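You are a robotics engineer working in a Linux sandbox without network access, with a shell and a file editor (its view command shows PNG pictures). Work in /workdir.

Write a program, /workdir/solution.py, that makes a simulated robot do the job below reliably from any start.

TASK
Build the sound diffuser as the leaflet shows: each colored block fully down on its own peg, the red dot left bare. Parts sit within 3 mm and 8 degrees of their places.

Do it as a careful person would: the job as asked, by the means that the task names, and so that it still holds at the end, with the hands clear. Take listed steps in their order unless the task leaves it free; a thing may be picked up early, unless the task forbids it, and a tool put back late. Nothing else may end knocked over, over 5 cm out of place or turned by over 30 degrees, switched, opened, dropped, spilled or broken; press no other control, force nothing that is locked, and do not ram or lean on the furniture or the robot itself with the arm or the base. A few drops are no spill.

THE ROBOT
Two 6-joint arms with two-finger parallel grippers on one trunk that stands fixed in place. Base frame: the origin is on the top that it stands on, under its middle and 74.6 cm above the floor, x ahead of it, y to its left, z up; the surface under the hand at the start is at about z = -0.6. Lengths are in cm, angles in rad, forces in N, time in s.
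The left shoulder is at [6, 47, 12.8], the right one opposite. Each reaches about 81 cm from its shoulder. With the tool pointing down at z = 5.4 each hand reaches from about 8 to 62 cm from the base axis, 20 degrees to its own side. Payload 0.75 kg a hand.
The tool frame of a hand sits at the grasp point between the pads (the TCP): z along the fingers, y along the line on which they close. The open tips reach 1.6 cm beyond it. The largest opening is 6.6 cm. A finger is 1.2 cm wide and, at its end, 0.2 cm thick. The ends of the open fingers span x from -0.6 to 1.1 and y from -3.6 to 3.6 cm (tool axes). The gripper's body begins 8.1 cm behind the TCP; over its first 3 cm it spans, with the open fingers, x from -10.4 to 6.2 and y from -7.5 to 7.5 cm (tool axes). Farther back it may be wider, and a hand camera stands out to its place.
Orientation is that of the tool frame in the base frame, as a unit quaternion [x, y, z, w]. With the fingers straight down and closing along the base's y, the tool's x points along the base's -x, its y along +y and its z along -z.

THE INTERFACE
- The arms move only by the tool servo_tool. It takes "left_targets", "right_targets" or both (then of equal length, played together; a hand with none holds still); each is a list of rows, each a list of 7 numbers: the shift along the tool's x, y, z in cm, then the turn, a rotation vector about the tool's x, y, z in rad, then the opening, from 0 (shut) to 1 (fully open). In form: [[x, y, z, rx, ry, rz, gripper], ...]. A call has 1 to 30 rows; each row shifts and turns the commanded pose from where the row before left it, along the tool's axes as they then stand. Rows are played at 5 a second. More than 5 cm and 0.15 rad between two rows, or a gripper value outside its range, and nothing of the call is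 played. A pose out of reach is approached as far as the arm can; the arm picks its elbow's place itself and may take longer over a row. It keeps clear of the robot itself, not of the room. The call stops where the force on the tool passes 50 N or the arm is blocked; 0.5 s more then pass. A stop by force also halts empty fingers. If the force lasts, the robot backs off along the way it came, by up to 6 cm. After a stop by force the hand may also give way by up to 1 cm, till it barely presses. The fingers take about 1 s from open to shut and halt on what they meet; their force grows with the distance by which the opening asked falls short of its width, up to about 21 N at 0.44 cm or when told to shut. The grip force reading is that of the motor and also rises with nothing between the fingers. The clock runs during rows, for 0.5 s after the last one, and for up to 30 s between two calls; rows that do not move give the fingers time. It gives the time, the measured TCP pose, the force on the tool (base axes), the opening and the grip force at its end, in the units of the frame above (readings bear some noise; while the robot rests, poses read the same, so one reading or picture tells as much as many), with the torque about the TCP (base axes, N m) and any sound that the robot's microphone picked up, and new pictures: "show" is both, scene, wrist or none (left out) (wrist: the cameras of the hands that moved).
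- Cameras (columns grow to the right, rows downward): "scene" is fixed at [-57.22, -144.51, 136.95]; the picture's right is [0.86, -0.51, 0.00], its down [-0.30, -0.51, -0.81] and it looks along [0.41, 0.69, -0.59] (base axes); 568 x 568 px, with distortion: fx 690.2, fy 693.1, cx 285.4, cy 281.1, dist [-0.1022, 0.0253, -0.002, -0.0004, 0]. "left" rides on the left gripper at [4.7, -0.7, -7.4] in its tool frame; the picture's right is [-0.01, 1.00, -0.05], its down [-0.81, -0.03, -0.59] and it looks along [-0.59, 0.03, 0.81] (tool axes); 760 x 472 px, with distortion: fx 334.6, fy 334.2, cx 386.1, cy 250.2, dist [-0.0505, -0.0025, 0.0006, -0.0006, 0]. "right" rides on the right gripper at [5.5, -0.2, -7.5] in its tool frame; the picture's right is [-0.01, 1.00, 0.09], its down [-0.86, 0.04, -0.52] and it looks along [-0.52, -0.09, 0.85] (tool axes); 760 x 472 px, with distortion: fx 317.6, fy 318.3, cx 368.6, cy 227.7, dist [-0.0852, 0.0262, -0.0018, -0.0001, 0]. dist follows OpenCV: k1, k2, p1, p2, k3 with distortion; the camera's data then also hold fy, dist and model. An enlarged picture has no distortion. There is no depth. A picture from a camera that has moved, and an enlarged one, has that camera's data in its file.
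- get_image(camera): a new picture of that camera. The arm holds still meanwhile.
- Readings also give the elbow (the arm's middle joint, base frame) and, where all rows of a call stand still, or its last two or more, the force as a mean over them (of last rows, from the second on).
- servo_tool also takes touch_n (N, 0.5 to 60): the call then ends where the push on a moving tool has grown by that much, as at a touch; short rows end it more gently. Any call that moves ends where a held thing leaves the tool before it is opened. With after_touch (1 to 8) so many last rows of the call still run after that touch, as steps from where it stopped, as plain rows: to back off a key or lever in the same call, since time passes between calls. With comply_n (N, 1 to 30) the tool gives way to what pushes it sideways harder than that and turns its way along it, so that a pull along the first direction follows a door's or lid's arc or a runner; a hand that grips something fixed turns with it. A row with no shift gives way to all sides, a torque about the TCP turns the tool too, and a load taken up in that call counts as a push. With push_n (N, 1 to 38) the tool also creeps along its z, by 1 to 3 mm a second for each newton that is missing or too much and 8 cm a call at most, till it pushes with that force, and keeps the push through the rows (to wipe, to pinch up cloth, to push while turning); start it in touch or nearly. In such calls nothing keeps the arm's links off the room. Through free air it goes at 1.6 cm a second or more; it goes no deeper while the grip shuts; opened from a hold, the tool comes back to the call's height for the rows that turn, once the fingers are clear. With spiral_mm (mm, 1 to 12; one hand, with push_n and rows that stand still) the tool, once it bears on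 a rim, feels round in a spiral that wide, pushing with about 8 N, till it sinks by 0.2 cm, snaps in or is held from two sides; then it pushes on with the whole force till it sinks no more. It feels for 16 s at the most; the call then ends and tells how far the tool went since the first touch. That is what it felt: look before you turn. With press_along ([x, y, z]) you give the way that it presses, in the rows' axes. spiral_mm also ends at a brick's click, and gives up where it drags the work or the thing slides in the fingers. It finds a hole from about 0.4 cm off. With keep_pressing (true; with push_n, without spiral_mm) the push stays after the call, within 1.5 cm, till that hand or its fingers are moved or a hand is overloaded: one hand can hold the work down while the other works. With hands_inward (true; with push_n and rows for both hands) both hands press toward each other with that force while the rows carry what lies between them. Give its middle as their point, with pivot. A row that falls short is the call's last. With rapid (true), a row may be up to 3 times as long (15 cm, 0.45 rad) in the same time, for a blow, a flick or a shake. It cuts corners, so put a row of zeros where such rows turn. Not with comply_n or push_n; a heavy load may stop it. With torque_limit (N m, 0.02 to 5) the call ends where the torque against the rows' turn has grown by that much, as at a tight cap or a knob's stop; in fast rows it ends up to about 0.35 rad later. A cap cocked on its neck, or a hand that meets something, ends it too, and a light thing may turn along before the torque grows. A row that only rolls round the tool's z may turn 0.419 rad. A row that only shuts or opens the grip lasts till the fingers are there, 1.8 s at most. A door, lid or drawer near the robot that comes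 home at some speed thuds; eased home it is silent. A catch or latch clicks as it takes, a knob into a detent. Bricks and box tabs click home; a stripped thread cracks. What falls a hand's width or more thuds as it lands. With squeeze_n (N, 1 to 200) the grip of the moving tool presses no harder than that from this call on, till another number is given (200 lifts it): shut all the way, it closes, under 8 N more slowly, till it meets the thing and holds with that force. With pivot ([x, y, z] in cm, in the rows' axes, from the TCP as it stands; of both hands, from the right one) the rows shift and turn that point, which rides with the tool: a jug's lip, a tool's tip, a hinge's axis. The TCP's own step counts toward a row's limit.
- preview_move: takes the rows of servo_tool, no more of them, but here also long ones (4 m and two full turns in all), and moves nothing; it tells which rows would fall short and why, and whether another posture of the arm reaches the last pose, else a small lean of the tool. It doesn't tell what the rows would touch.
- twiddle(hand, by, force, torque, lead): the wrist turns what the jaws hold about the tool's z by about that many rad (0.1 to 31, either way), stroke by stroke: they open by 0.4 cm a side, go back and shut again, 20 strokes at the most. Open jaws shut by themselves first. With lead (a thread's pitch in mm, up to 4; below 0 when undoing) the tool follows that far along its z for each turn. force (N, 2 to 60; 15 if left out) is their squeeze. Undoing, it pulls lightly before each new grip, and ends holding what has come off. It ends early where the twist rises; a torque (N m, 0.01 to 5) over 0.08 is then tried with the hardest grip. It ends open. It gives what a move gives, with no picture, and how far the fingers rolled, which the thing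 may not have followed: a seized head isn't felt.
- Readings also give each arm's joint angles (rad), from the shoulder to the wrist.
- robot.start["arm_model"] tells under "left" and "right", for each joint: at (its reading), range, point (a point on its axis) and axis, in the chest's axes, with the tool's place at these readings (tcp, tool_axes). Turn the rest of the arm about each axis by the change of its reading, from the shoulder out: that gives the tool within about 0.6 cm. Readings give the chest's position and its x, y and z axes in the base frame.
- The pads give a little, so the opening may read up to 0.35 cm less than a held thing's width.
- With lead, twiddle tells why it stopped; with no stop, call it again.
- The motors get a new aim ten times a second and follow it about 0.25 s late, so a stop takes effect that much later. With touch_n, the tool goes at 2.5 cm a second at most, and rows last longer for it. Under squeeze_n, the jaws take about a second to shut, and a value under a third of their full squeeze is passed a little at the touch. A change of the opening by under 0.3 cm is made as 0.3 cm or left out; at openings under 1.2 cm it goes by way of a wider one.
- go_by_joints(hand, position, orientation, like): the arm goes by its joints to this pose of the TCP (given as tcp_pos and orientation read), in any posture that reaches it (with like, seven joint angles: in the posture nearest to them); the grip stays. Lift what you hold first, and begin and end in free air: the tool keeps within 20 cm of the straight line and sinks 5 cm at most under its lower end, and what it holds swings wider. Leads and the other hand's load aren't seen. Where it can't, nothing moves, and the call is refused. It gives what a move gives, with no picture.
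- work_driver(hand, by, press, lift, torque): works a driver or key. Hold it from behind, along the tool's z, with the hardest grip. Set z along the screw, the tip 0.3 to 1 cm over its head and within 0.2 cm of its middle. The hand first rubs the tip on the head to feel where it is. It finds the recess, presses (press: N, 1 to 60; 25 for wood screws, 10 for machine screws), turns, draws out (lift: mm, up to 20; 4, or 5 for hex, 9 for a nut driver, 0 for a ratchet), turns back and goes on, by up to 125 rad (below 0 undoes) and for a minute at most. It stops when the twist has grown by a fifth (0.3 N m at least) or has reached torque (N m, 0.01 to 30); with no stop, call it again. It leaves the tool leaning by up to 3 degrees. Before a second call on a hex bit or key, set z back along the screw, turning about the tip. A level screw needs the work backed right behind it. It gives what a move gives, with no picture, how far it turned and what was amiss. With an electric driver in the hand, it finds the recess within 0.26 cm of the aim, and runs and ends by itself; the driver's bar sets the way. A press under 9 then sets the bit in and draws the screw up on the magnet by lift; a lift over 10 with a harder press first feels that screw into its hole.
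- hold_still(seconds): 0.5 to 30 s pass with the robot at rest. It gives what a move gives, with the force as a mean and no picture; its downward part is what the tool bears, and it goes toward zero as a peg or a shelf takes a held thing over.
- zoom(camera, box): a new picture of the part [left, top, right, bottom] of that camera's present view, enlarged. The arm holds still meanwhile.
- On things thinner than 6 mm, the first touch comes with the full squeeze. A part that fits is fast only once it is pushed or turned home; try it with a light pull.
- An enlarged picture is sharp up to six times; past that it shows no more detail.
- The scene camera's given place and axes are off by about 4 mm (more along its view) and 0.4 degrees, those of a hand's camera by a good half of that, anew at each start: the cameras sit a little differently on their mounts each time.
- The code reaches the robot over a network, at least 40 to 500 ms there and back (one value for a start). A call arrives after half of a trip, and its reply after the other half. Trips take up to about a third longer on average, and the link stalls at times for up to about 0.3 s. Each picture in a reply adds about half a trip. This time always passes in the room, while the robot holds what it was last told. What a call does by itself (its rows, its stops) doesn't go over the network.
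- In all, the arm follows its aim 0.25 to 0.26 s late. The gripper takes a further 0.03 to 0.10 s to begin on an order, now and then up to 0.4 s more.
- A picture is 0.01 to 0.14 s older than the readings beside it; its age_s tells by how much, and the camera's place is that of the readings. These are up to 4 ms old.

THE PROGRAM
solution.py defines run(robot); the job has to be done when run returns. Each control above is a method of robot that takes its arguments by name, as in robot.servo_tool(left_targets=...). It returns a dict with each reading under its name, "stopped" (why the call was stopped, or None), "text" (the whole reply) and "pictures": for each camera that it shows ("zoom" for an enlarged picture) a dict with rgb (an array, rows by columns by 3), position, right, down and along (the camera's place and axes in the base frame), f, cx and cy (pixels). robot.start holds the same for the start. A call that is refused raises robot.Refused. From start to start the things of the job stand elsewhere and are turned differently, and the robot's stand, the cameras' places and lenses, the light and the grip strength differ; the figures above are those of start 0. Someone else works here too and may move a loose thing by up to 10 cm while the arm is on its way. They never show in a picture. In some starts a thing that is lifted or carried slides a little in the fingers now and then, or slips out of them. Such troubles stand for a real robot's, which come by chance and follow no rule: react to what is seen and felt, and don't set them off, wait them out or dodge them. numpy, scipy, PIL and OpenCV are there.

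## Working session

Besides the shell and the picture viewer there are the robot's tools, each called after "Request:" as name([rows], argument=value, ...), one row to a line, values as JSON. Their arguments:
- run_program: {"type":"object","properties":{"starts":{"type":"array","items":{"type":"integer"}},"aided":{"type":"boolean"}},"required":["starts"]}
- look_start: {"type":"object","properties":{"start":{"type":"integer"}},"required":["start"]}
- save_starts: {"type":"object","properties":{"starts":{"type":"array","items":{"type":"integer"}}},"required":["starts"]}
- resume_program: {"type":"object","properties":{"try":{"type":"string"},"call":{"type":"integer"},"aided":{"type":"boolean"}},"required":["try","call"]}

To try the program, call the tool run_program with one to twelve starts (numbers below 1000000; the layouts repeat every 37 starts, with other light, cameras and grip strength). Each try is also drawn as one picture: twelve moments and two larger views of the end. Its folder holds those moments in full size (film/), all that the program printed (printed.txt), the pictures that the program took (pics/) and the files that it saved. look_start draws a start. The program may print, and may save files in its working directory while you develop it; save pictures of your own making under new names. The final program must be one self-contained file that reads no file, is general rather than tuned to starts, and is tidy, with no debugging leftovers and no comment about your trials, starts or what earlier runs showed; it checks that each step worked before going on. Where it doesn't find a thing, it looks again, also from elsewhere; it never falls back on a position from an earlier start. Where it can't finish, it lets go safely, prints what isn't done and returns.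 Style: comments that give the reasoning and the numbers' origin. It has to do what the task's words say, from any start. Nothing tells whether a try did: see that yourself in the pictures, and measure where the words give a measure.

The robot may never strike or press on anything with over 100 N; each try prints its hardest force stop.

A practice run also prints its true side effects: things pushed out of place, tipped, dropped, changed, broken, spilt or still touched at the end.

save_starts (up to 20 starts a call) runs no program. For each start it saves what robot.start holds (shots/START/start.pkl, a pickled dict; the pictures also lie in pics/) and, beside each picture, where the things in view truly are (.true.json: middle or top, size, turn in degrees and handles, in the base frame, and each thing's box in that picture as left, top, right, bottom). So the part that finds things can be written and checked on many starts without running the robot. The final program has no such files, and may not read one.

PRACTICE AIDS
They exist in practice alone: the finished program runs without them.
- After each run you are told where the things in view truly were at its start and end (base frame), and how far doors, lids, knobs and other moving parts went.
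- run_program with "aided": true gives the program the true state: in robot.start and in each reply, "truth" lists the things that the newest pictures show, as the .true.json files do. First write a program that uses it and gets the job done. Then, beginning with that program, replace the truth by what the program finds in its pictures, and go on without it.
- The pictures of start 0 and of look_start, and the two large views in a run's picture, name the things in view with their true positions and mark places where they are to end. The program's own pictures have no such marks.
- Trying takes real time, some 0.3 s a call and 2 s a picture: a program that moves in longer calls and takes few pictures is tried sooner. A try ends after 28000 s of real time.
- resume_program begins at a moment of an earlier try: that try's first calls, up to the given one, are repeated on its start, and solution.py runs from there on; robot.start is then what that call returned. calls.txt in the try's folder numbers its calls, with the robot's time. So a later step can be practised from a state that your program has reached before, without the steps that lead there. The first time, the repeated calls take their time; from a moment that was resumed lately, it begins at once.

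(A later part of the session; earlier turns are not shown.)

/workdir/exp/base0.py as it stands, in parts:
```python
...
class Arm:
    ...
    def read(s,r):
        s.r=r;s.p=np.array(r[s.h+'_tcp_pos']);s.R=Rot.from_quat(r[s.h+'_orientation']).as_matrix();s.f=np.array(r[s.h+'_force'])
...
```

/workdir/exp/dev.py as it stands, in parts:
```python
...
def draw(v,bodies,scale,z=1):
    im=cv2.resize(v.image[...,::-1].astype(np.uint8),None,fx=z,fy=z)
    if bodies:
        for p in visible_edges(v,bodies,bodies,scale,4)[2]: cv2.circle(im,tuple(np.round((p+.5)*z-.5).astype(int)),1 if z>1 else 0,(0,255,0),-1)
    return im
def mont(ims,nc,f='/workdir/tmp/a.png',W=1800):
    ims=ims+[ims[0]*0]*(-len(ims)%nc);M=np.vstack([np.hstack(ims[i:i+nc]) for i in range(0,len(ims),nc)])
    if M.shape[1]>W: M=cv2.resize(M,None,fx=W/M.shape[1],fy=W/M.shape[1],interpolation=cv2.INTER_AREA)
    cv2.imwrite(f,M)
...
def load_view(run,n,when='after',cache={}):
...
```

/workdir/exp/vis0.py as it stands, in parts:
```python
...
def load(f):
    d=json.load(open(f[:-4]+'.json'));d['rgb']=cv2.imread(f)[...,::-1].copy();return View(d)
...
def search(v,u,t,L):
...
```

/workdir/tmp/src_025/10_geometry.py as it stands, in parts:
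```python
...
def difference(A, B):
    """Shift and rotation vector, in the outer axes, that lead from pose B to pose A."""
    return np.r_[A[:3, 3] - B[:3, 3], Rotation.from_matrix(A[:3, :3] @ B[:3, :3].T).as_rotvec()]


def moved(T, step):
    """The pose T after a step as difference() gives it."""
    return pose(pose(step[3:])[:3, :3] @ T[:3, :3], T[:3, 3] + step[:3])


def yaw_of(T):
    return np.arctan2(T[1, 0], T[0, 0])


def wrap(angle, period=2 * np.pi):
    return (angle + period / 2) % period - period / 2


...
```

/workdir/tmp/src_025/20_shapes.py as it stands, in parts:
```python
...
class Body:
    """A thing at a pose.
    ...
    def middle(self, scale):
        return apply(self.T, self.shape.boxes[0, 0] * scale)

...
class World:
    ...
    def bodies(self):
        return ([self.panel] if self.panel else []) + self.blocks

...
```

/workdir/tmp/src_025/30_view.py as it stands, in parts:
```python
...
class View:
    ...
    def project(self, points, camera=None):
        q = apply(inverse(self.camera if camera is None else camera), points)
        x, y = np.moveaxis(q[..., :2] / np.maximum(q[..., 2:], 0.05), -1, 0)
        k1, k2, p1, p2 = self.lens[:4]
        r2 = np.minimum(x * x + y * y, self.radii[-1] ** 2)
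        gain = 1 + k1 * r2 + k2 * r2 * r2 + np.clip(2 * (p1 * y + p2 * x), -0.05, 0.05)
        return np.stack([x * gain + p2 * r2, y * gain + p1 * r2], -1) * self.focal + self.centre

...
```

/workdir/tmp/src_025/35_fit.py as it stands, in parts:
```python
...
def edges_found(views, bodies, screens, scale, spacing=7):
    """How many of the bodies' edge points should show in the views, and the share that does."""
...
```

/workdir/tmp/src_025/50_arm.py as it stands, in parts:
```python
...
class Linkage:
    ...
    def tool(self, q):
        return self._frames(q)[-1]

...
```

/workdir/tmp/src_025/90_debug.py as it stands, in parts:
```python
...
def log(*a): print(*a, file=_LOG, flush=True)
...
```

```bash
cd /workdir && grep -v '^v[0-9]' runs/025_start1002/trace.txt | cut -c1-170 | head -40; grep -B3 '!!' runs/025_start1002/trace.txt | cut -c1-190 | head -50
```

```text
  >> left joints allow a turn about the tool's z of: [3.665, -2.269]
  >> right joints allow a turn about the tool's z of: [1.92, -4.014]
WORLD s 1.057 pl[36.2  6.1  0.2] cl[14.7  6.8  0.9] cl[11.4 14.4  0.9] cl[ 14.  -25.8   0.9] cl[18.8 32.2  0.9] ol[35.6 -9.2  2.3] ol[ 34.7 -15.8   2.3] ol[16.5 -8.9  2.3
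MOVE left cream loose [11.4 14.4 -0.9] -> (2, 2) [38.6  3.9  1.3] lean 10 cost 0.4 w 6.60
  push 0.91/6/14 0.92/11/16 0.91/16/21 0.46/16/20 0.03/16/21 0.03/19/29 drift 0.11 0.7 True 
  onpeg True [-0.1 0.03 0. 0.17 1.14 0.05]
MOVE right cream loose [ 14.  -25.8  -0.9] -> (0, 0) [29.1 12.7  1.3] lean 40 cost 2.5 w 6.60
  push 0.82/5/11 0.67/9/13 0.56/14/17 0.41/17/19 -0.04/18/26 -0.05/21/29 drift 0.40 1.1 True 
  onpeg True [-0.01 -0.02 0.02 3.59 -1.83 0.48]
PRESS cream (0, 0)
  push 0.29/4/-1 0.19/8/2 0.08/12/4 0.06/16/12 0.06/19/16 0.06/22/20 0.06/25/26 0.06/28/26 drift 0.36 0.5 True 
  onpeg True [-0.04 -0.06 -0.01 0.13 0.18 0.12]
MOVE left cream loose [14.6  6.8 -0.9] -> (1, 3) [42.8  8.6  1.3] lean -10 cost 2.7 w 6.60
  !! take the cream block is not where it was
STOCK [14.62  6.85 -0.91]
  found cream [17.6  1.6  1. ] axis [ 0. -0.  1.] known True edges 89/0.78 [34, 35, 36]
WORLD s 1.057 pl[36.1  5.9  0.2] cl[18.8 32.2  0.9] ol[35.6 -9.1  2.3] ol[ 34.7 -15.7   2.3] ol[16.4 -8.9  2.3] ol[28.2 24.1  2.3] tl[ 25.2 -13.2   3.6] tl[21.5 17.8  3.6
MOVE left cream loose [17.6  1.6 -0.9] -> (1, 3) [42.8  8.6  1.3] lean -10 cost 2.8 w 6.60
  !! take the cream block is not where it was
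STOCK [17.62  1.49 -0.9 ]
WORLD s 1.057 pl[36.1  5.9  0.2] cl[18.8 32.2  0.9] ol[35.6 -9.2  2.3] ol[ 34.8 -15.8   2.3] ol[16.5 -8.9  2.3] ol[28.2 24.1  2.3] tl[ 25.2 -13.2   3.6] tl[21.5 17.8  3.6
MOVE left cream loose [17.6  1.5 -0.9] -> (1, 3) [42.7  8.6  1.3] lean -10 cost 2.8 w 6.60
  !! take the cream block is not where it was
STOCK [17.55  1.49 -0.9 ]
WORLD s 1.057 pl[36.1  5.9  0.2] cl[18.8 32.2  0.9] ol[35.6 -9.1  2.3] ol[ 34.7 -15.8   2.3] ol[16.5 -8.9  2.3] ol[28.2 24.1  2.3] tl[ 25.2 -13.2   3.6] tl[21.5 17.8  3.6
MOVE left cream loose [17.6  1.5 -0.9] -> (1, 3) [42.8  8.6  1.3] lean -10 cost 2.8 w 6.60
  !! take the cream block is not where it was
STOCK [17.56  1.49 -0.9 ]
WORLD s 1.057 pl[36.1  5.9  0.2] cl[18.8 32.2  0.9] ol[35.6 -9.1  2.3] ol[ 34.7 -15.8   2.3] ol[16.5 -8.9  2.3] ol[28.2 24.1  2.3] tl[ 25.2 -13.2   3.6] tl[21.5 17.8  3.6
MOVE left cream loose [17.6  1.5 -0.9] -> (1, 3) [42.8  8.5  1.3] lean 30 cost 3.7 w 6.60
  push 0.84/5/9 0.63/9/12 0.53/13/17 0.39/16/19 0.38/19/21 0.35/21/26 0.30/24/30 drift 0.08 0.9 False 
  onpeg True [-0.03 0.01 0.22 -0.21 0.2 0.9 ]
PRESS cream (1, 3)
  push 0.24/3/7 0.11/7/12 0.10/12/17 -0.00/16/22 -0.05/19/29 -0.06/22/36 -0.07/25/40 -0.07/28/39 drift 0.30 0.5 True 
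  onpeg True [ 0.05 0.01 0.03 -0.25 -1.09 0.82]
MOVE left cream loose [18.8 32.2 -0.9] -> (3, 1) [34.3 -1.   1.3] lean 40 cost 10.3 w 6.60
  >> left hand out of reach, approached as far as the arm can: row 4 (row 4: the arm would meet the robot's body; short by 0.6 cm and 0.0 rad)
  miss [-0.44  0.14  1.78  0.27  0.87  0.09] way [-0.02 -0.06 -1.07] the arm was held up
  !! take the arm was held up
STOCK [18.76 32.17  0.95]
MOVE left cream loose [14.6  6.8 -0.9] -> (1, 3) [42.8  8.6  1.3] lean -10 cost 2.7 w 6.60
v32 t233 agr 97/0.90 p 0/0.00/nan c 30/0.93/1.00 d[ 0.01 0.03 -0.03]
v33 t236 agr 121/0.26 p 0/0.00/nan c 78/0.00/1.00 d[ 0. 0. -0.01]
  !! take the cream block is not where it was
--
MOVE left cream loose [17.6  1.6 -0.9] -> (1, 3) [42.8  8.6  1.3] lean -10 cost 2.8 w 6.60
v37 t268 agr 392/0.86 p 183/0.81/1.00 c 30/0.63/1.00 d[-0.03 0.03 -0.04]
v38 t270 agr 341/0.82 p 88/0.80/1.00 c 76/0.50/1.00 d[ 0.01 0.01 -0.02]
  !! take the cream block is not where it was
--
MOVE left cream loose [17.6  1.5 -0.9] -> (1, 3) [42.7  8.6  1.3] lean -10 cost 2.8 w 6.60
v42 t311 agr 477/0.84 p 231/0.80/1.00 c 30/0.93/1.00 d[-0.04 -0.02 -0.01]
v43 t315 agr 495/0.81 p 237/0.80/0.96 c 80/0.49/1.00 d[ 0.01 0.01 -0.05]
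  !! take the cream block is not where it was
--
MOVE left cream loose [17.6  1.5 -0.9] -> (1, 3) [42.8  8.6  1.3] lean -10 cost 2.8 w 6.60
v47 t355 agr 127/0.86 p 0/0.00/nan c 31/0.65/1.00 d[ 0.02 -0. -0.04]
v48 t358 agr 147/0.71 p 0/0.00/nan c 86/0.57/1.00 d[ 0.01 0.01 -0.05]
  !! take the cream block is not where it was
--
v62 t480 agr 123/0.74 p 0/0.00/nan c 79/0.65/1.00 d[ 0.01 -0.01 0.04]
  >> left hand out of reach, approached as far as the arm can: row 4 (row 4: the arm would meet the robot's body; short by 0.6 cm and 0.0 rad)
  miss [-0.44  0.14  1.78  0.27  0.87  0.09] way [-0.02 -0.06 -1.07] the arm was held up
  !! take the arm was held up
--
v162 t1165 agr 295/0.87 p 95/0.78/0.83 b 74/0.97/1.00 d[ 0.02 -0.01 0.02]
v163 t1176 agr 143/0.77 p 75/0.73/1.00 b 117/0.93/1.00 d[ 0.01 -0. 0.02] dh[-0.01 0.07 0.01 0.12 -0.2 -0.07]
  miss [ 10.09 -20.63 -10.91   0.51   0.35 -16.  ] way [-10.11  21.03  14.86] stopped in row 6 (left hand): the held thing left the tool; the commanded pose is now the 
  !! insert stopped in row 6 (left hand): the held thing left the tool; the commanded pose is now the 
  !! insert stopped in row 6 (left hand): the held thing left the tool; the commanded pose is now the 
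```

```bash
cd /workdir && python3 - <<'E'
exec(open('/workdir/exp/dev.py').read())
F,T=pickle.load(open('/workdir/runs/025_start1002/more.pkl','rb'))
ims=[]
for n in (38,43,48,62):
    w,v=load_view('025_start1002',n)
    b=[min(w.blocks,key=lambda c:norm((c.middle(w.scale)-v.tool[:3,3])[:2]))]
    print(n,b[0].middle(w.scale),np.degrees(yaw_of(b[0].T)),[(t['centre'],t['yaw'],t['tilt']) for t in T[n] if 'cream' in t['name'] and t['centre'][0]<20],w.panel.T[:3,3],[t['centre'] for t in T[n] if 'panel' in t['name']])
    c=v.project(b[0].middle(w.scale)).astype(int)*3
    for bb in ([],b): ims.append(np.pad(draw(v,bb,w.scale,3),((300,300),(300,300),(0,0)))[c[1]+60:c[1]+540,c[0]+60:c[0]+540])
mont(ims,4,W=1800)
E
sed -n '/^def agreement/,/^def [a-z_]*(/p;/^def locate/,/^$/p;/^def support/,/^$/p' src/4*.py
```

```text
38 [17.62  1.49  0.95] -86.45483631911182 [([17.4, 1.5, 1.1], 3.0, 0), ([18.4, 32.3, 1.1], -36.0, 0)] [36.08  5.93 -0.9 ] [[35.9, 6.0, 1.0]]
43 [17.55  1.49  0.95] -87.23500760201715 [([17.4, 1.5, 1.1], 3.0, 0), ([18.4, 32.3, 1.1], -36.0, 0)] [36.04  5.92 -0.9 ] [[35.9, 6.0, 1.0]]
48 [17.56  1.49  0.95] -87.1065674178915 [([17.4, 1.5, 1.1], 3.0, 0), ([18.4, 32.3, 1.1], -36.0, 0)] [36.11  5.93 -0.9 ] [[35.9, 6.0, 1.0]]
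62 [18.75 32.22  0.95] 53.415004391238114 [([18.4, 32.3, 1.1], -36.0, 0)] [36.14  5.96 -0.9 ] [[35.9, 6.0, 1.0]]
def support(world, views, block):
    """Edge points by which the views speak for a block, less those by which they speak against it."""
    votes = []
    for view in views:
        count, share, coloured = evidence(view, block, world.bodies(), world.scale)
        votes.append(count * ((share - 0.5) if not coloured < 0.6 else -0.5))
    return sum(votes)

def agreement(world, view, bodies):
    """How many of the bodies' edge points a view should show, and the share that it roughly does."""
    _, _, pixels, tangents = visible_edges(view, bodies, world.bodies(), world.scale)
    return len(pixels), (view.edge_match(pixels, tangents, 1.5) > 0.5).sum() / max(len(pixels), 1)


def refind_panel(world, views, reach):
def locate(world, view, searches=((1.2, 0), (2, 0), (3, 0))):
    """Find the pose that a view was taken from by the known things in it. Returns whether they fitted.
```

View /workdir/tmp/a.png

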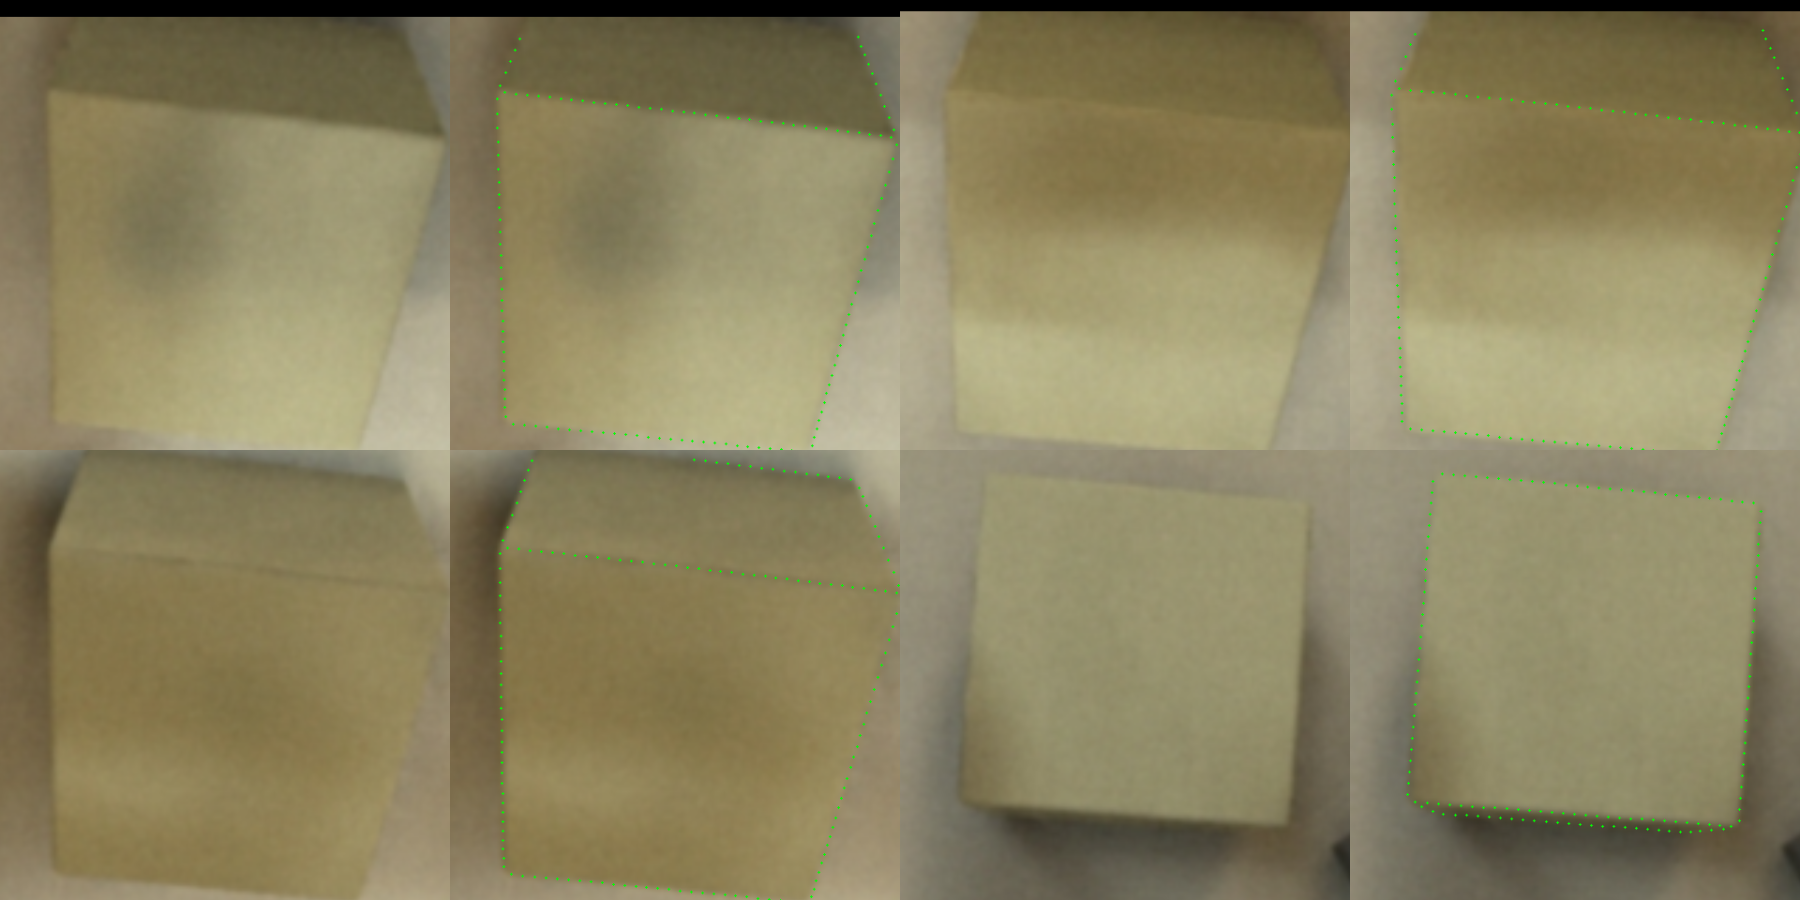

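```bash
cd /workdir && python3 - <<'E'
exec(open('/workdir/exp/dev.py').read())
import re,os
for run in sorted(glob.glob('/workdir/runs/025*')):
    F,T=pickle.load(open(run+'/more.pkl','rb'));R,S,P=pickle.load(open(run+'/rec.pkl','rb'))
    for side in('left','right'):
        A=np.array([f[3] for f in F if f[0]==side]);D=[]
        for r in R:
            if r['side']==side:
                k=norm(A-r['reading'],axis=(1,2)).argmin();d=difference(r['reading'],A[k]).reshape(2,3)@A[k][:3,:3];D.append(d.ravel()*np.r_[1,1,1,57,57,57])
        print(run[-9:],side,np.median(D,0).round(3),np.median(abs(D-np.median(D,0)),0).round(3))
print(P['left'],S['left_tcp_pos'],S['left_orientation']);print(R[30]['meta'])
L=pickle.load(open(f'/workdir/runs/008_start0/log.pkl','rb'));print([k for k in L[1]])
H={};G={}
for f in sorted(glob.glob('/workdir/runs/0*/trace.txt')):
    if f.split('/')[-2][:3]<'015': continue
    L=open(f).read().splitlines()
    for i,l in enumerate(L):
        m=re.search(r' ([cotb]) (\d+)/([\d.]+)/',l)
        if m and l[0]=='v':
            if 'dh[' in l: H.setdefault(m[1],[]).append(float(m[3]))
            elif any(x.startswith('MOVE') for x in L[i-2:i]) and int(m[2])>20: G.setdefault(m[1],[]).append(float(m[3]))
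for X in H,G:
    for k,v in X.items(): print(k,len(v),np.sort(v)[:24])
E
sed -n '200,282p' src/30_view.py
```

```text
start1002 left [ 0.01  0.01  0.01  0.05 -0.07  0.03] [0.01 0.01 0.01 0.04 0.04 0.04]
start1002 right [ 0.01 -0.   -0.02  0.   -0.05  0.01] [0.01 0.01 0.01 0.03 0.04 0.04]
start1052 left [ 0.03 -0.01  0.02  0.    0.    0.  ] [0.01 0.01 0.01 0.04 0.04 0.04]
start1052 right [-0.    0.    0.01  0.04 -0.05  0.  ] [0.01 0.01 0.01 0.04 0.03 0.04]
start1062 left [ 0.01  0.04  0.04  0.04  0.16 -0.02] [0.01 0.01 0.01 0.05 0.05 0.03]
start1062 right [ 0.02 -0.01  0.02 -0.07  0.02 -0.06] [0.01 0.01 0.01 0.09 0.04 0.02]
start1079 left [ 0.01 -0.01 -0.01  0.14  0.02  0.02] [0.01 0.02 0.01 0.07 0.05 0.04]
start1079 right [ 0.02 -0.04  0.04  0.08  0.06 -0.04] [0.01 0.01 0.01 0.05 0.05 0.03]
start1092 left [ 0.03 -0.01  0.02  0.1   0.09  0.  ] [0.01 0.01 0.01 0.08 0.07 0.04]
start1092 right [ 0.04 -0.    0.02  0.09  0.16  0.  ] [0.01 0.01 0.01 0.06 0.07 0.04]
5_start22 left [ 0.   -0.01 -0.02  0.   -0.04  0.  ] [0.01 0.01 0.01 0.04 0.04 0.03]
5_start22 right [ 0.01  0.01 -0.   -0.03  0.03 -0.01] [0.01 0.01 0.01 0.03 0.04 0.03]
5_start27 left [-0.02 -0.01  0.01  0.09 -0.12  0.07] [0.01 0.01 0.01 0.07 0.07 0.04]
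5_start27 right [-0.01  0.01 -0.02  0.09 -0.13 -0.01] [0.01 0.01 0.01 0.04 0.04 0.03]
5_start36 left [-0.   -0.01 -0.01  0.03  0.01  0.08] [0.01 0.01 0.01 0.04 0.04 0.04]
5_start36 right [-0.01  0.03 -0.01 -0.13  0.02  0.05] [0.01 0.01 0.01 0.04 0.03 0.02]
{'position': array([27.07, 14.84, 33.99]), 'right': array([-0.08,  1.  , -0.03]), 'down': array([0.83, 0.09, 0.55]), 'along': array([ 0.55,  0.02, -0.83]), 'f': 305.5, 'cx': 376.8, 'cy': 246.2, 'fy': 305.0, 'dist': array([-0.03, -0.01, -0.  ,  0.  ,  0.  ]), 'model': 'radial', 'age_s': 0.024} [31.66, 15.54, 26.53] [0.003, 1.0, 0.006, -0.005]
{'position': array([37.79,  5.68, 14.17]), 'right': array([ 1.  ,  0.04, -0.09]), 'down': array([ 0.07, -0.91,  0.41]), 'along': array([-0.06, -0.41, -0.91]), 'f': 357.9, 'cx': 364.5, 'cy': 245.9, 'fy': 357.6, 'dist': array([-0.07, -0.  , -0.  ,  0.  ,  0.  ]), 'model': 'radial', 'age_s': 0.031}
        tangents = unit(lens.project(points + 0.01 * runs, given) - lens.project(points, given))

        def merit(steps, blur):
            pixels = lens.project(displaced(points, steps, given[:3, 3]), given)
            return np.mean([view.edge_match(pixels, tangents, blur).sum(1) for view in views], axis=0)

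        step = climb(merit, np.diag(spread ** 2), (10, 7, 5, 3, 2))
        for reach in (4, 3, 2):
            pixels = lens.project(points, moved(given, step))
            found = [view.nearest_edges(pixels, tangents, reach) for view in views]
            offsets, normals = np.ma.median(np.ma.masked_invalid([f[0] for f in found]), axis=0), found[0][1]
            usable = ((pixels > 4) & (pixels < lens.size - 5)).all(1)
            weights = usable / np.hypot(0.4, offsets.filled(1e3))
            slopes = np.stack([((lens.project(points, moved(given, step + 1e-4 * d)) - pixels) * normals).sum(1) / 1e-4
                               for d in np.eye(6)], 1)
            step += np.linalg.lstsq(np.vstack([slopes * weights[:, None], np.diag(1 / spread)]),
                                    np.r_[offsets.filled(0) * weights, -step / spread], rcond=None)[0]
        self.mount = moved(given, step)
        # Most of what lies ahead of the fingers is table: its colour is the mode of those pixels.
        shades = np.log(np.vstack([view.image[:view.size[1] // 3:6, ::6].reshape(-1, 3) for view in views]) + 1)
        mode = np.median(shades, axis=0)
        for window in (0.15, 0.1, 0.07, 0.05):
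            off = shades - mode
            mode = np.median(shades[(np.ptp(off, axis=1) < window) & (off[:, 1] > -0.4)], axis=0)
        self.white = np.exp(mode).astype(np.float32)

    def _model(self, reading):
        """Matrix and constant that turn the filter's state into the pose error at a reading."""
        linkage = self.drive.linkage
        q = linkage.joints(reading)
        (axes, origins), tool = linkage.axes(q + self.offsets), linkage.tool(q + self.offsets)
        joints = np.vstack([np.cross(axes, tool[:3, 3] - origins).T, axes.T])
        return (np.hstack([joints, np.eye(6), np.kron(np.eye(2), tool[:3, :3]), np.eye(6)]),
                difference(tool, linkage.tool(q)) - joints @ self.offsets)

    def _kept(self, reading):
        return np.r_[np.ones(18), [np.exp(-norm(self.drive.linkage.joints(reading) - self.posture) / 1.5)] * 6]

    def move_on(self, reading):
        kept = self._kept(reading)
        self.state = self.state * kept
        self.covariance = self.covariance * np.outer(kept, kept) + np.diag((1 - kept ** 2) * self.SPREAD ** 2)
        self.posture = self.drive.linkage.joints(reading)

    def true_pose(self, reading):
        matrix, constant = self._model(reading)
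        return moved(reading, matrix @ (self.state * self._kept(reading)) + constant)

    def reading_for(self, T):
        """What the motors read when the tool truly is at T."""
        reading = T
        for _ in range(4):
            reading = moved(reading, difference(T, self.true_pose(reading)))
        return reading

    def expect(self, views):
        """Model matrix, mean and covariance of the pose errors of several views together."""
        matrix, constant = (np.concatenate(part) for part in zip(*(self._model(view.reading) for view in views)))
        own = np.tile(self.PLAY if len(views) == 1 else self.LOCAL, len(views))
        return matrix, matrix @ self.state + constant, matrix @ self.covariance @ matrix.T + np.diag(own ** 2)

    def learn(self, views, covariance):
        """Take in the views' fitted poses, whose errors are known to within that covariance."""
        matrix, mean, before = self.expect(views)
        gain = self.covariance @ matrix.T @ np.linalg.inv(before)
        self.state = self.state + gain @ (np.concatenate([difference(v.tool, v.reading) for v in views]) - mean)
        self.covariance = self.covariance - gain @ (before - covariance) @ gain.T
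        self.covariance, self.offsets = (self.covariance + self.covariance.T) / 2, self.state[:6]


def displaced(points, steps, pivot):
    """Where the points seem to go when the camera makes each of the small steps about the pivot."""
    return points - steps[:, None, :3] - np.cross(steps[:, None, 3:], points - pivot)


def climb(merit, covariance, blurs, tries=500):
    """Cross-entropy search for the step with the best merit(steps, blur), as the blur narrows."""
    random, best = np.random.default_rng(0), np.zeros(len(covariance))
    for blur in blurs:
        steps = np.vstack([best, random.multivariate_normal(best, covariance, tries, check_valid="ignore")])
        elite = steps[np.argsort(-merit(steps, blur))[:tries // 15]]
        best, covariance = elite[:4].mean(0), 1.3 * np.cov(elite.T)
    return bestTraceback (most recent call last):
  File "<stdin>", line 12, in <module>
FileNotFoundError: [Errno 2] No such file or directory: '/workdir/runs/008_start0/log.pkl'
```

```bash
cd /workdir && python3 - <<'E'
import re,os,glob,numpy as np
np.set_printoptions(linewidth=200)
H={};G={};O={}
for f in sorted(glob.glob('/workdir/runs/0*/trace.txt')):
    if f.split('/')[-2][:3]<'015': continue
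    L=open(f).read().splitlines()
    for i,l in enumerate(L):
        m=re.search(r' ([cotb]) (\d+)/([\d.]+)/',l)
        if m and l[0]=='v':
            if 'dh[' in l: H.setdefault(m[1],[]).append(float(m[3]))
            elif any(x.startswith('MOVE') for x in L[i-2:i]) and int(m[2])>20: G.setdefault(m[1],[]).append(float(m[3]))
        if 'onpeg' in l:
            v=np.array(l[l.find('[')+1:-1].split(),float)
            if v[2]<-0.15 or np.hypot(*v[:2])>.35 or 'False' in l or v[2]>.8: print(f.split('/')[-2],L[i-1].split()[0],l)
for X in H,G:
    for k,v in X.items(): print(k,len(v),np.sort(v)[:24])
E
```

```text
015_start18 v40   onpeg True [-0.17 -0.09 1.18 3.04 0.98 -0.42]
016_start7 v157   onpeg True [-0.21 -0.37 0.01 -2.13 1.02 -0.03]
025_start1002 v148   onpeg True [ 0.42 -0.05 0.15 -0.71 -2.13 0.2 ]
025_start1062 v131   onpeg True [-0.05 0.05 -1.22 1.84 1.01 0.59]
025_start1062 v132   onpeg True [ 0.2 -0.37 -0.73 -8.95 -4.54 2.17]
025_start1062 v133   onpeg False [ 0.03 0.22 -1.62 0.16 -4.02 2.55]
025_start1092 v136   onpeg True [-0.32 -0.18 0.12 1.64 2.43 -0.14]
c 546 [0.13 0.33 0.45 0.49 0.5  0.51 0.51 0.54 0.55 0.58 0.59 0.59 0.6  0.6  0.61 0.63 0.66 0.68 0.68 0.7  0.7  0.7  0.71 0.71]
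o 600 [0.58 0.58 0.58 0.59 0.6  0.6  0.63 0.65 0.67 0.72 0.75 0.77 0.77 0.78 0.78 0.78 0.79 0.8  0.8  0.8  0.81 0.81 0.81 0.82]
t 665 [0.71 0.75 0.77 0.78 0.78 0.81 0.82 0.82 0.82 0.82 0.84 0.85 0.85 0.85 0.85 0.85 0.86 0.86 0.86 0.87 0.87 0.87 0.87 0.87]
b 626 [0.63 0.66 0.69 0.73 0.73 0.74 0.74 0.75 0.75 0.75 0.75 0.77 0.77 0.78 0.78 0.78 0.79 0.8  0.8  0.8  0.8  0.8  0.8  0.8 ]
c 273 [0.   0.   0.   0.   0.04 0.35 0.49 0.49 0.5  0.54 0.57 0.57 0.62 0.63 0.63 0.63 0.65 0.65 0.65 0.71 0.72 0.73 0.74 0.77]
o 228 [0.   0.   0.04 0.08 0.78 0.79 0.79 0.79 0.79 0.79 0.79 0.8  0.8  0.8  0.8  0.8  0.81 0.83 0.83 0.83 0.83 0.83 0.85 0.85]
t 210 [0.85 0.88 0.89 0.91 0.93 0.94 0.94 0.94 0.95 0.95 0.95 0.96 0.96 0.96 0.96 0.96 0.96 0.96 0.96 0.96 0.96 0.96 0.96 0.96]
b 176 [0.1  0.45 0.79 0.8  0.8  0.81 0.86 0.87 0.88 0.88 0.88 0.88 0.89 0.89 0.89 0.9  0.9  0.9  0.91 0.91 0.91 0.91 0.91 0.91]
```

```bash
cd /workdir && cat > tmp/e1.py <<'E'
exec(open('/workdir/exp/dev.py').read())
import re
C=[]
for f in sorted(glob.glob('/workdir/runs/0*/trace.txt')):
    if f.split('/')[-2][:3]<'016': continue
    L=open(f).read().splitlines()
    for i,l in enumerate(L):
        m=re.search(r' (c) (\d+)/([\d.]+)/',l)
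        if m and l[0]=='v' and .2<float(m[3])<.7 and int(m[2])>20 and ('dh[' in l or any(x.startswith('MOVE') for x in L[i-2:i])): C.append((f.split('/')[-2],int(l.split()[0][1:])))
def remap(self,fl,k,hi,chroma):
    image = cv2.GaussianBlur(self.image, (0, 0), 0.8);m=image.mean(2)
    image=image+chroma*cv2.GaussianBlur(image-m[...,None],(0,0),.8)
    gx, gy = cv2.Sobel(image, -1, 1, 0), cv2.Sobel(image, -1, 0, 1)
    xx, yy, xy = (gx * gx).sum(2), (gy * gy).sum(2), (gx * gy).sum(2)
    across = np.arctan2(2 * xy, xx - yy) / 2
    strength = 500 * np.sqrt(xx + yy) / (m + 60)
    floor = max(fl, k * np.median(strength))
    self.edges = cv2.Canny((strength * np.cos(across)).astype(np.int16),(strength * np.sin(across)).astype(np.int16), floor, hi * floor, L2gradient=True) > 0
    self.edge_angles = (across + np.pi / 2).astype(np.float16)
    for k in range(12):
        others = np.ones(self.edges.shape, np.uint8)
        others[self.edges] = abs(wrap(self.edge_angles[self.edges] - k * np.pi / 12, np.pi)) > 0.3
        self.distances[k] = np.minimum(5.2 * cv2.distanceTransform(others, cv2.DIST_L2, 3), 255)
    return np.median(strength)
rnd=np.random.default_rng(0);S=rnd.normal(0,(.7,.7,0,0,0,.2),(15,6));A=[]
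for run,n in C:
    w,v=load_view(run,n);b=min(w.blocks,key=lambda c:norm((c.middle(w.scale)-v.tool[:3,3])[:2]));o=[]
    for p in((45,2.5,2,0),(30,2.5,1.5,0),(30,2,1.5,0),(45,2.5,2,1),(45,2.2,1.6,1),(45,2.2,1.6,2)):
        med=remap(v,*p);o.append((edges_found([v],[b],w.bodies(),w.scale)[1],np.mean([edges_found([v],[Body('cream',moved(b.T,s))],[],w.scale)[1] for s in S]),v.edges.mean()*10,med))
    o=np.array(o);A.append(o);print(run,n,b.state,o[:,0],o[[0,3],3].round())
print(np.mean(A,0))
E
python3 tmp/e1.py
```

```text
016_start10 26 held [0.43 0.43 0.43 0.43 0.43 0.43] [28. 35.]
016_start10 27 held [0.31 0.31 0.31 0.31 0.32 0.32] [27. 32.]
016_start10 28 held [0.53 0.53 0.55 0.54 0.54 0.55] [27. 32.]
016_start10 29 held [0.43 0.44 0.48 0.41 0.44 0.44] [27. 32.]
016_start10 31 held [0.51 0.52 0.57 0.51 0.55 0.54] [27. 32.]
016_start10 52 held [0.49 0.49 0.51 0.47 0.48 0.47] [21. 26.]
016_start10 53 held [0.46 0.46 0.46 0.46 0.46 0.46] [23. 27.]
016_start10 54 held [0.33 0.33 0.37 0.33 0.33 0.31] [22. 26.]
016_start10 55 held [0.44 0.44 0.44 0.44 0.44 0.43] [21. 26.]
016_start11 20 held [0.58 0.64 0.66 0.59 0.69 0.76] [42. 50.]
016_start11 21 held [0.62 0.73 0.86 0.68 0.82 0.81] [42. 50.]
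016_start11 22 held [0.6  0.82 0.86 0.71 0.91 0.84] [42. 51.]
016_start11 45 loose [0.54 0.59 0.59 0.62 0.62 0.62] [34. 41.]
016_start2 46 askew [0.63 0.63 0.63 0.63 0.63 0.63] [47. 56.]
016_start3 46 askew [0.57 0.57 0.57 0.57 0.57 0.57] [25. 31.]
016_start3 47 askew [0.36 0.36 0.36 0.36 0.36 0.36] [25. 29.]
016_start3 52 askew [0.5 0.5 0.5 0.5 0.5 0.5] [25. 29.]
018_start28 26 held [0.68 0.73 0.82 0.7  0.82 0.97] [35. 41.]
018_start28 45 held [0.7  0.86 0.97 0.7  0.86 0.74] [38. 45.]
025_start1002 37 loose [0.63 0.63 0.63 0.5  0.7  0.83] [56. 66.]
025_start1002 38 loose [0.49 0.71 0.82 0.51 0.72 0.91] [48. 57.]
025_start1002 43 loose [0.47 0.65 0.81 0.36 0.66 0.69] [48. 57.]
025_start1002 47 loose [0.65 0.94 1.   1.   1.   1.  ] [46. 56.]
025_start1002 48 loose [0.57 0.62 0.69 0.57 0.64 0.7 ] [44. 53.]
025_start1002 54 held [0.58 0.79 0.92 0.56 0.95 0.9 ] [42. 51.]
025_start1002 62 loose [0.65 0.8  0.86 0.65 0.86 0.89] [41. 48.]
025_start1002 67 loose [0.6  0.67 0.79 0.59 0.88 0.98] [39. 46.]
025_start1002 68 held [0.66 0.66 0.67 0.68 0.68 0.68] [40. 47.]
025_start1079 30 loose [0.6  0.75 0.9  0.6  0.72 0.72] [31. 38.]
025_start27 26 loose [0.67 0.67 0.68 0.6  0.6  0.54] [20. 24.]
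[[ 0.54  0.07  0.32 34.51]
 [ 0.61  0.08  0.37 34.51]
 [ 0.66  0.1   0.45 34.51]
 [ 0.55  0.06  0.31 41.14]
 [ 0.64  0.08  0.35 41.14]
 [ 0.65  0.08  0.34 48.59]]
```

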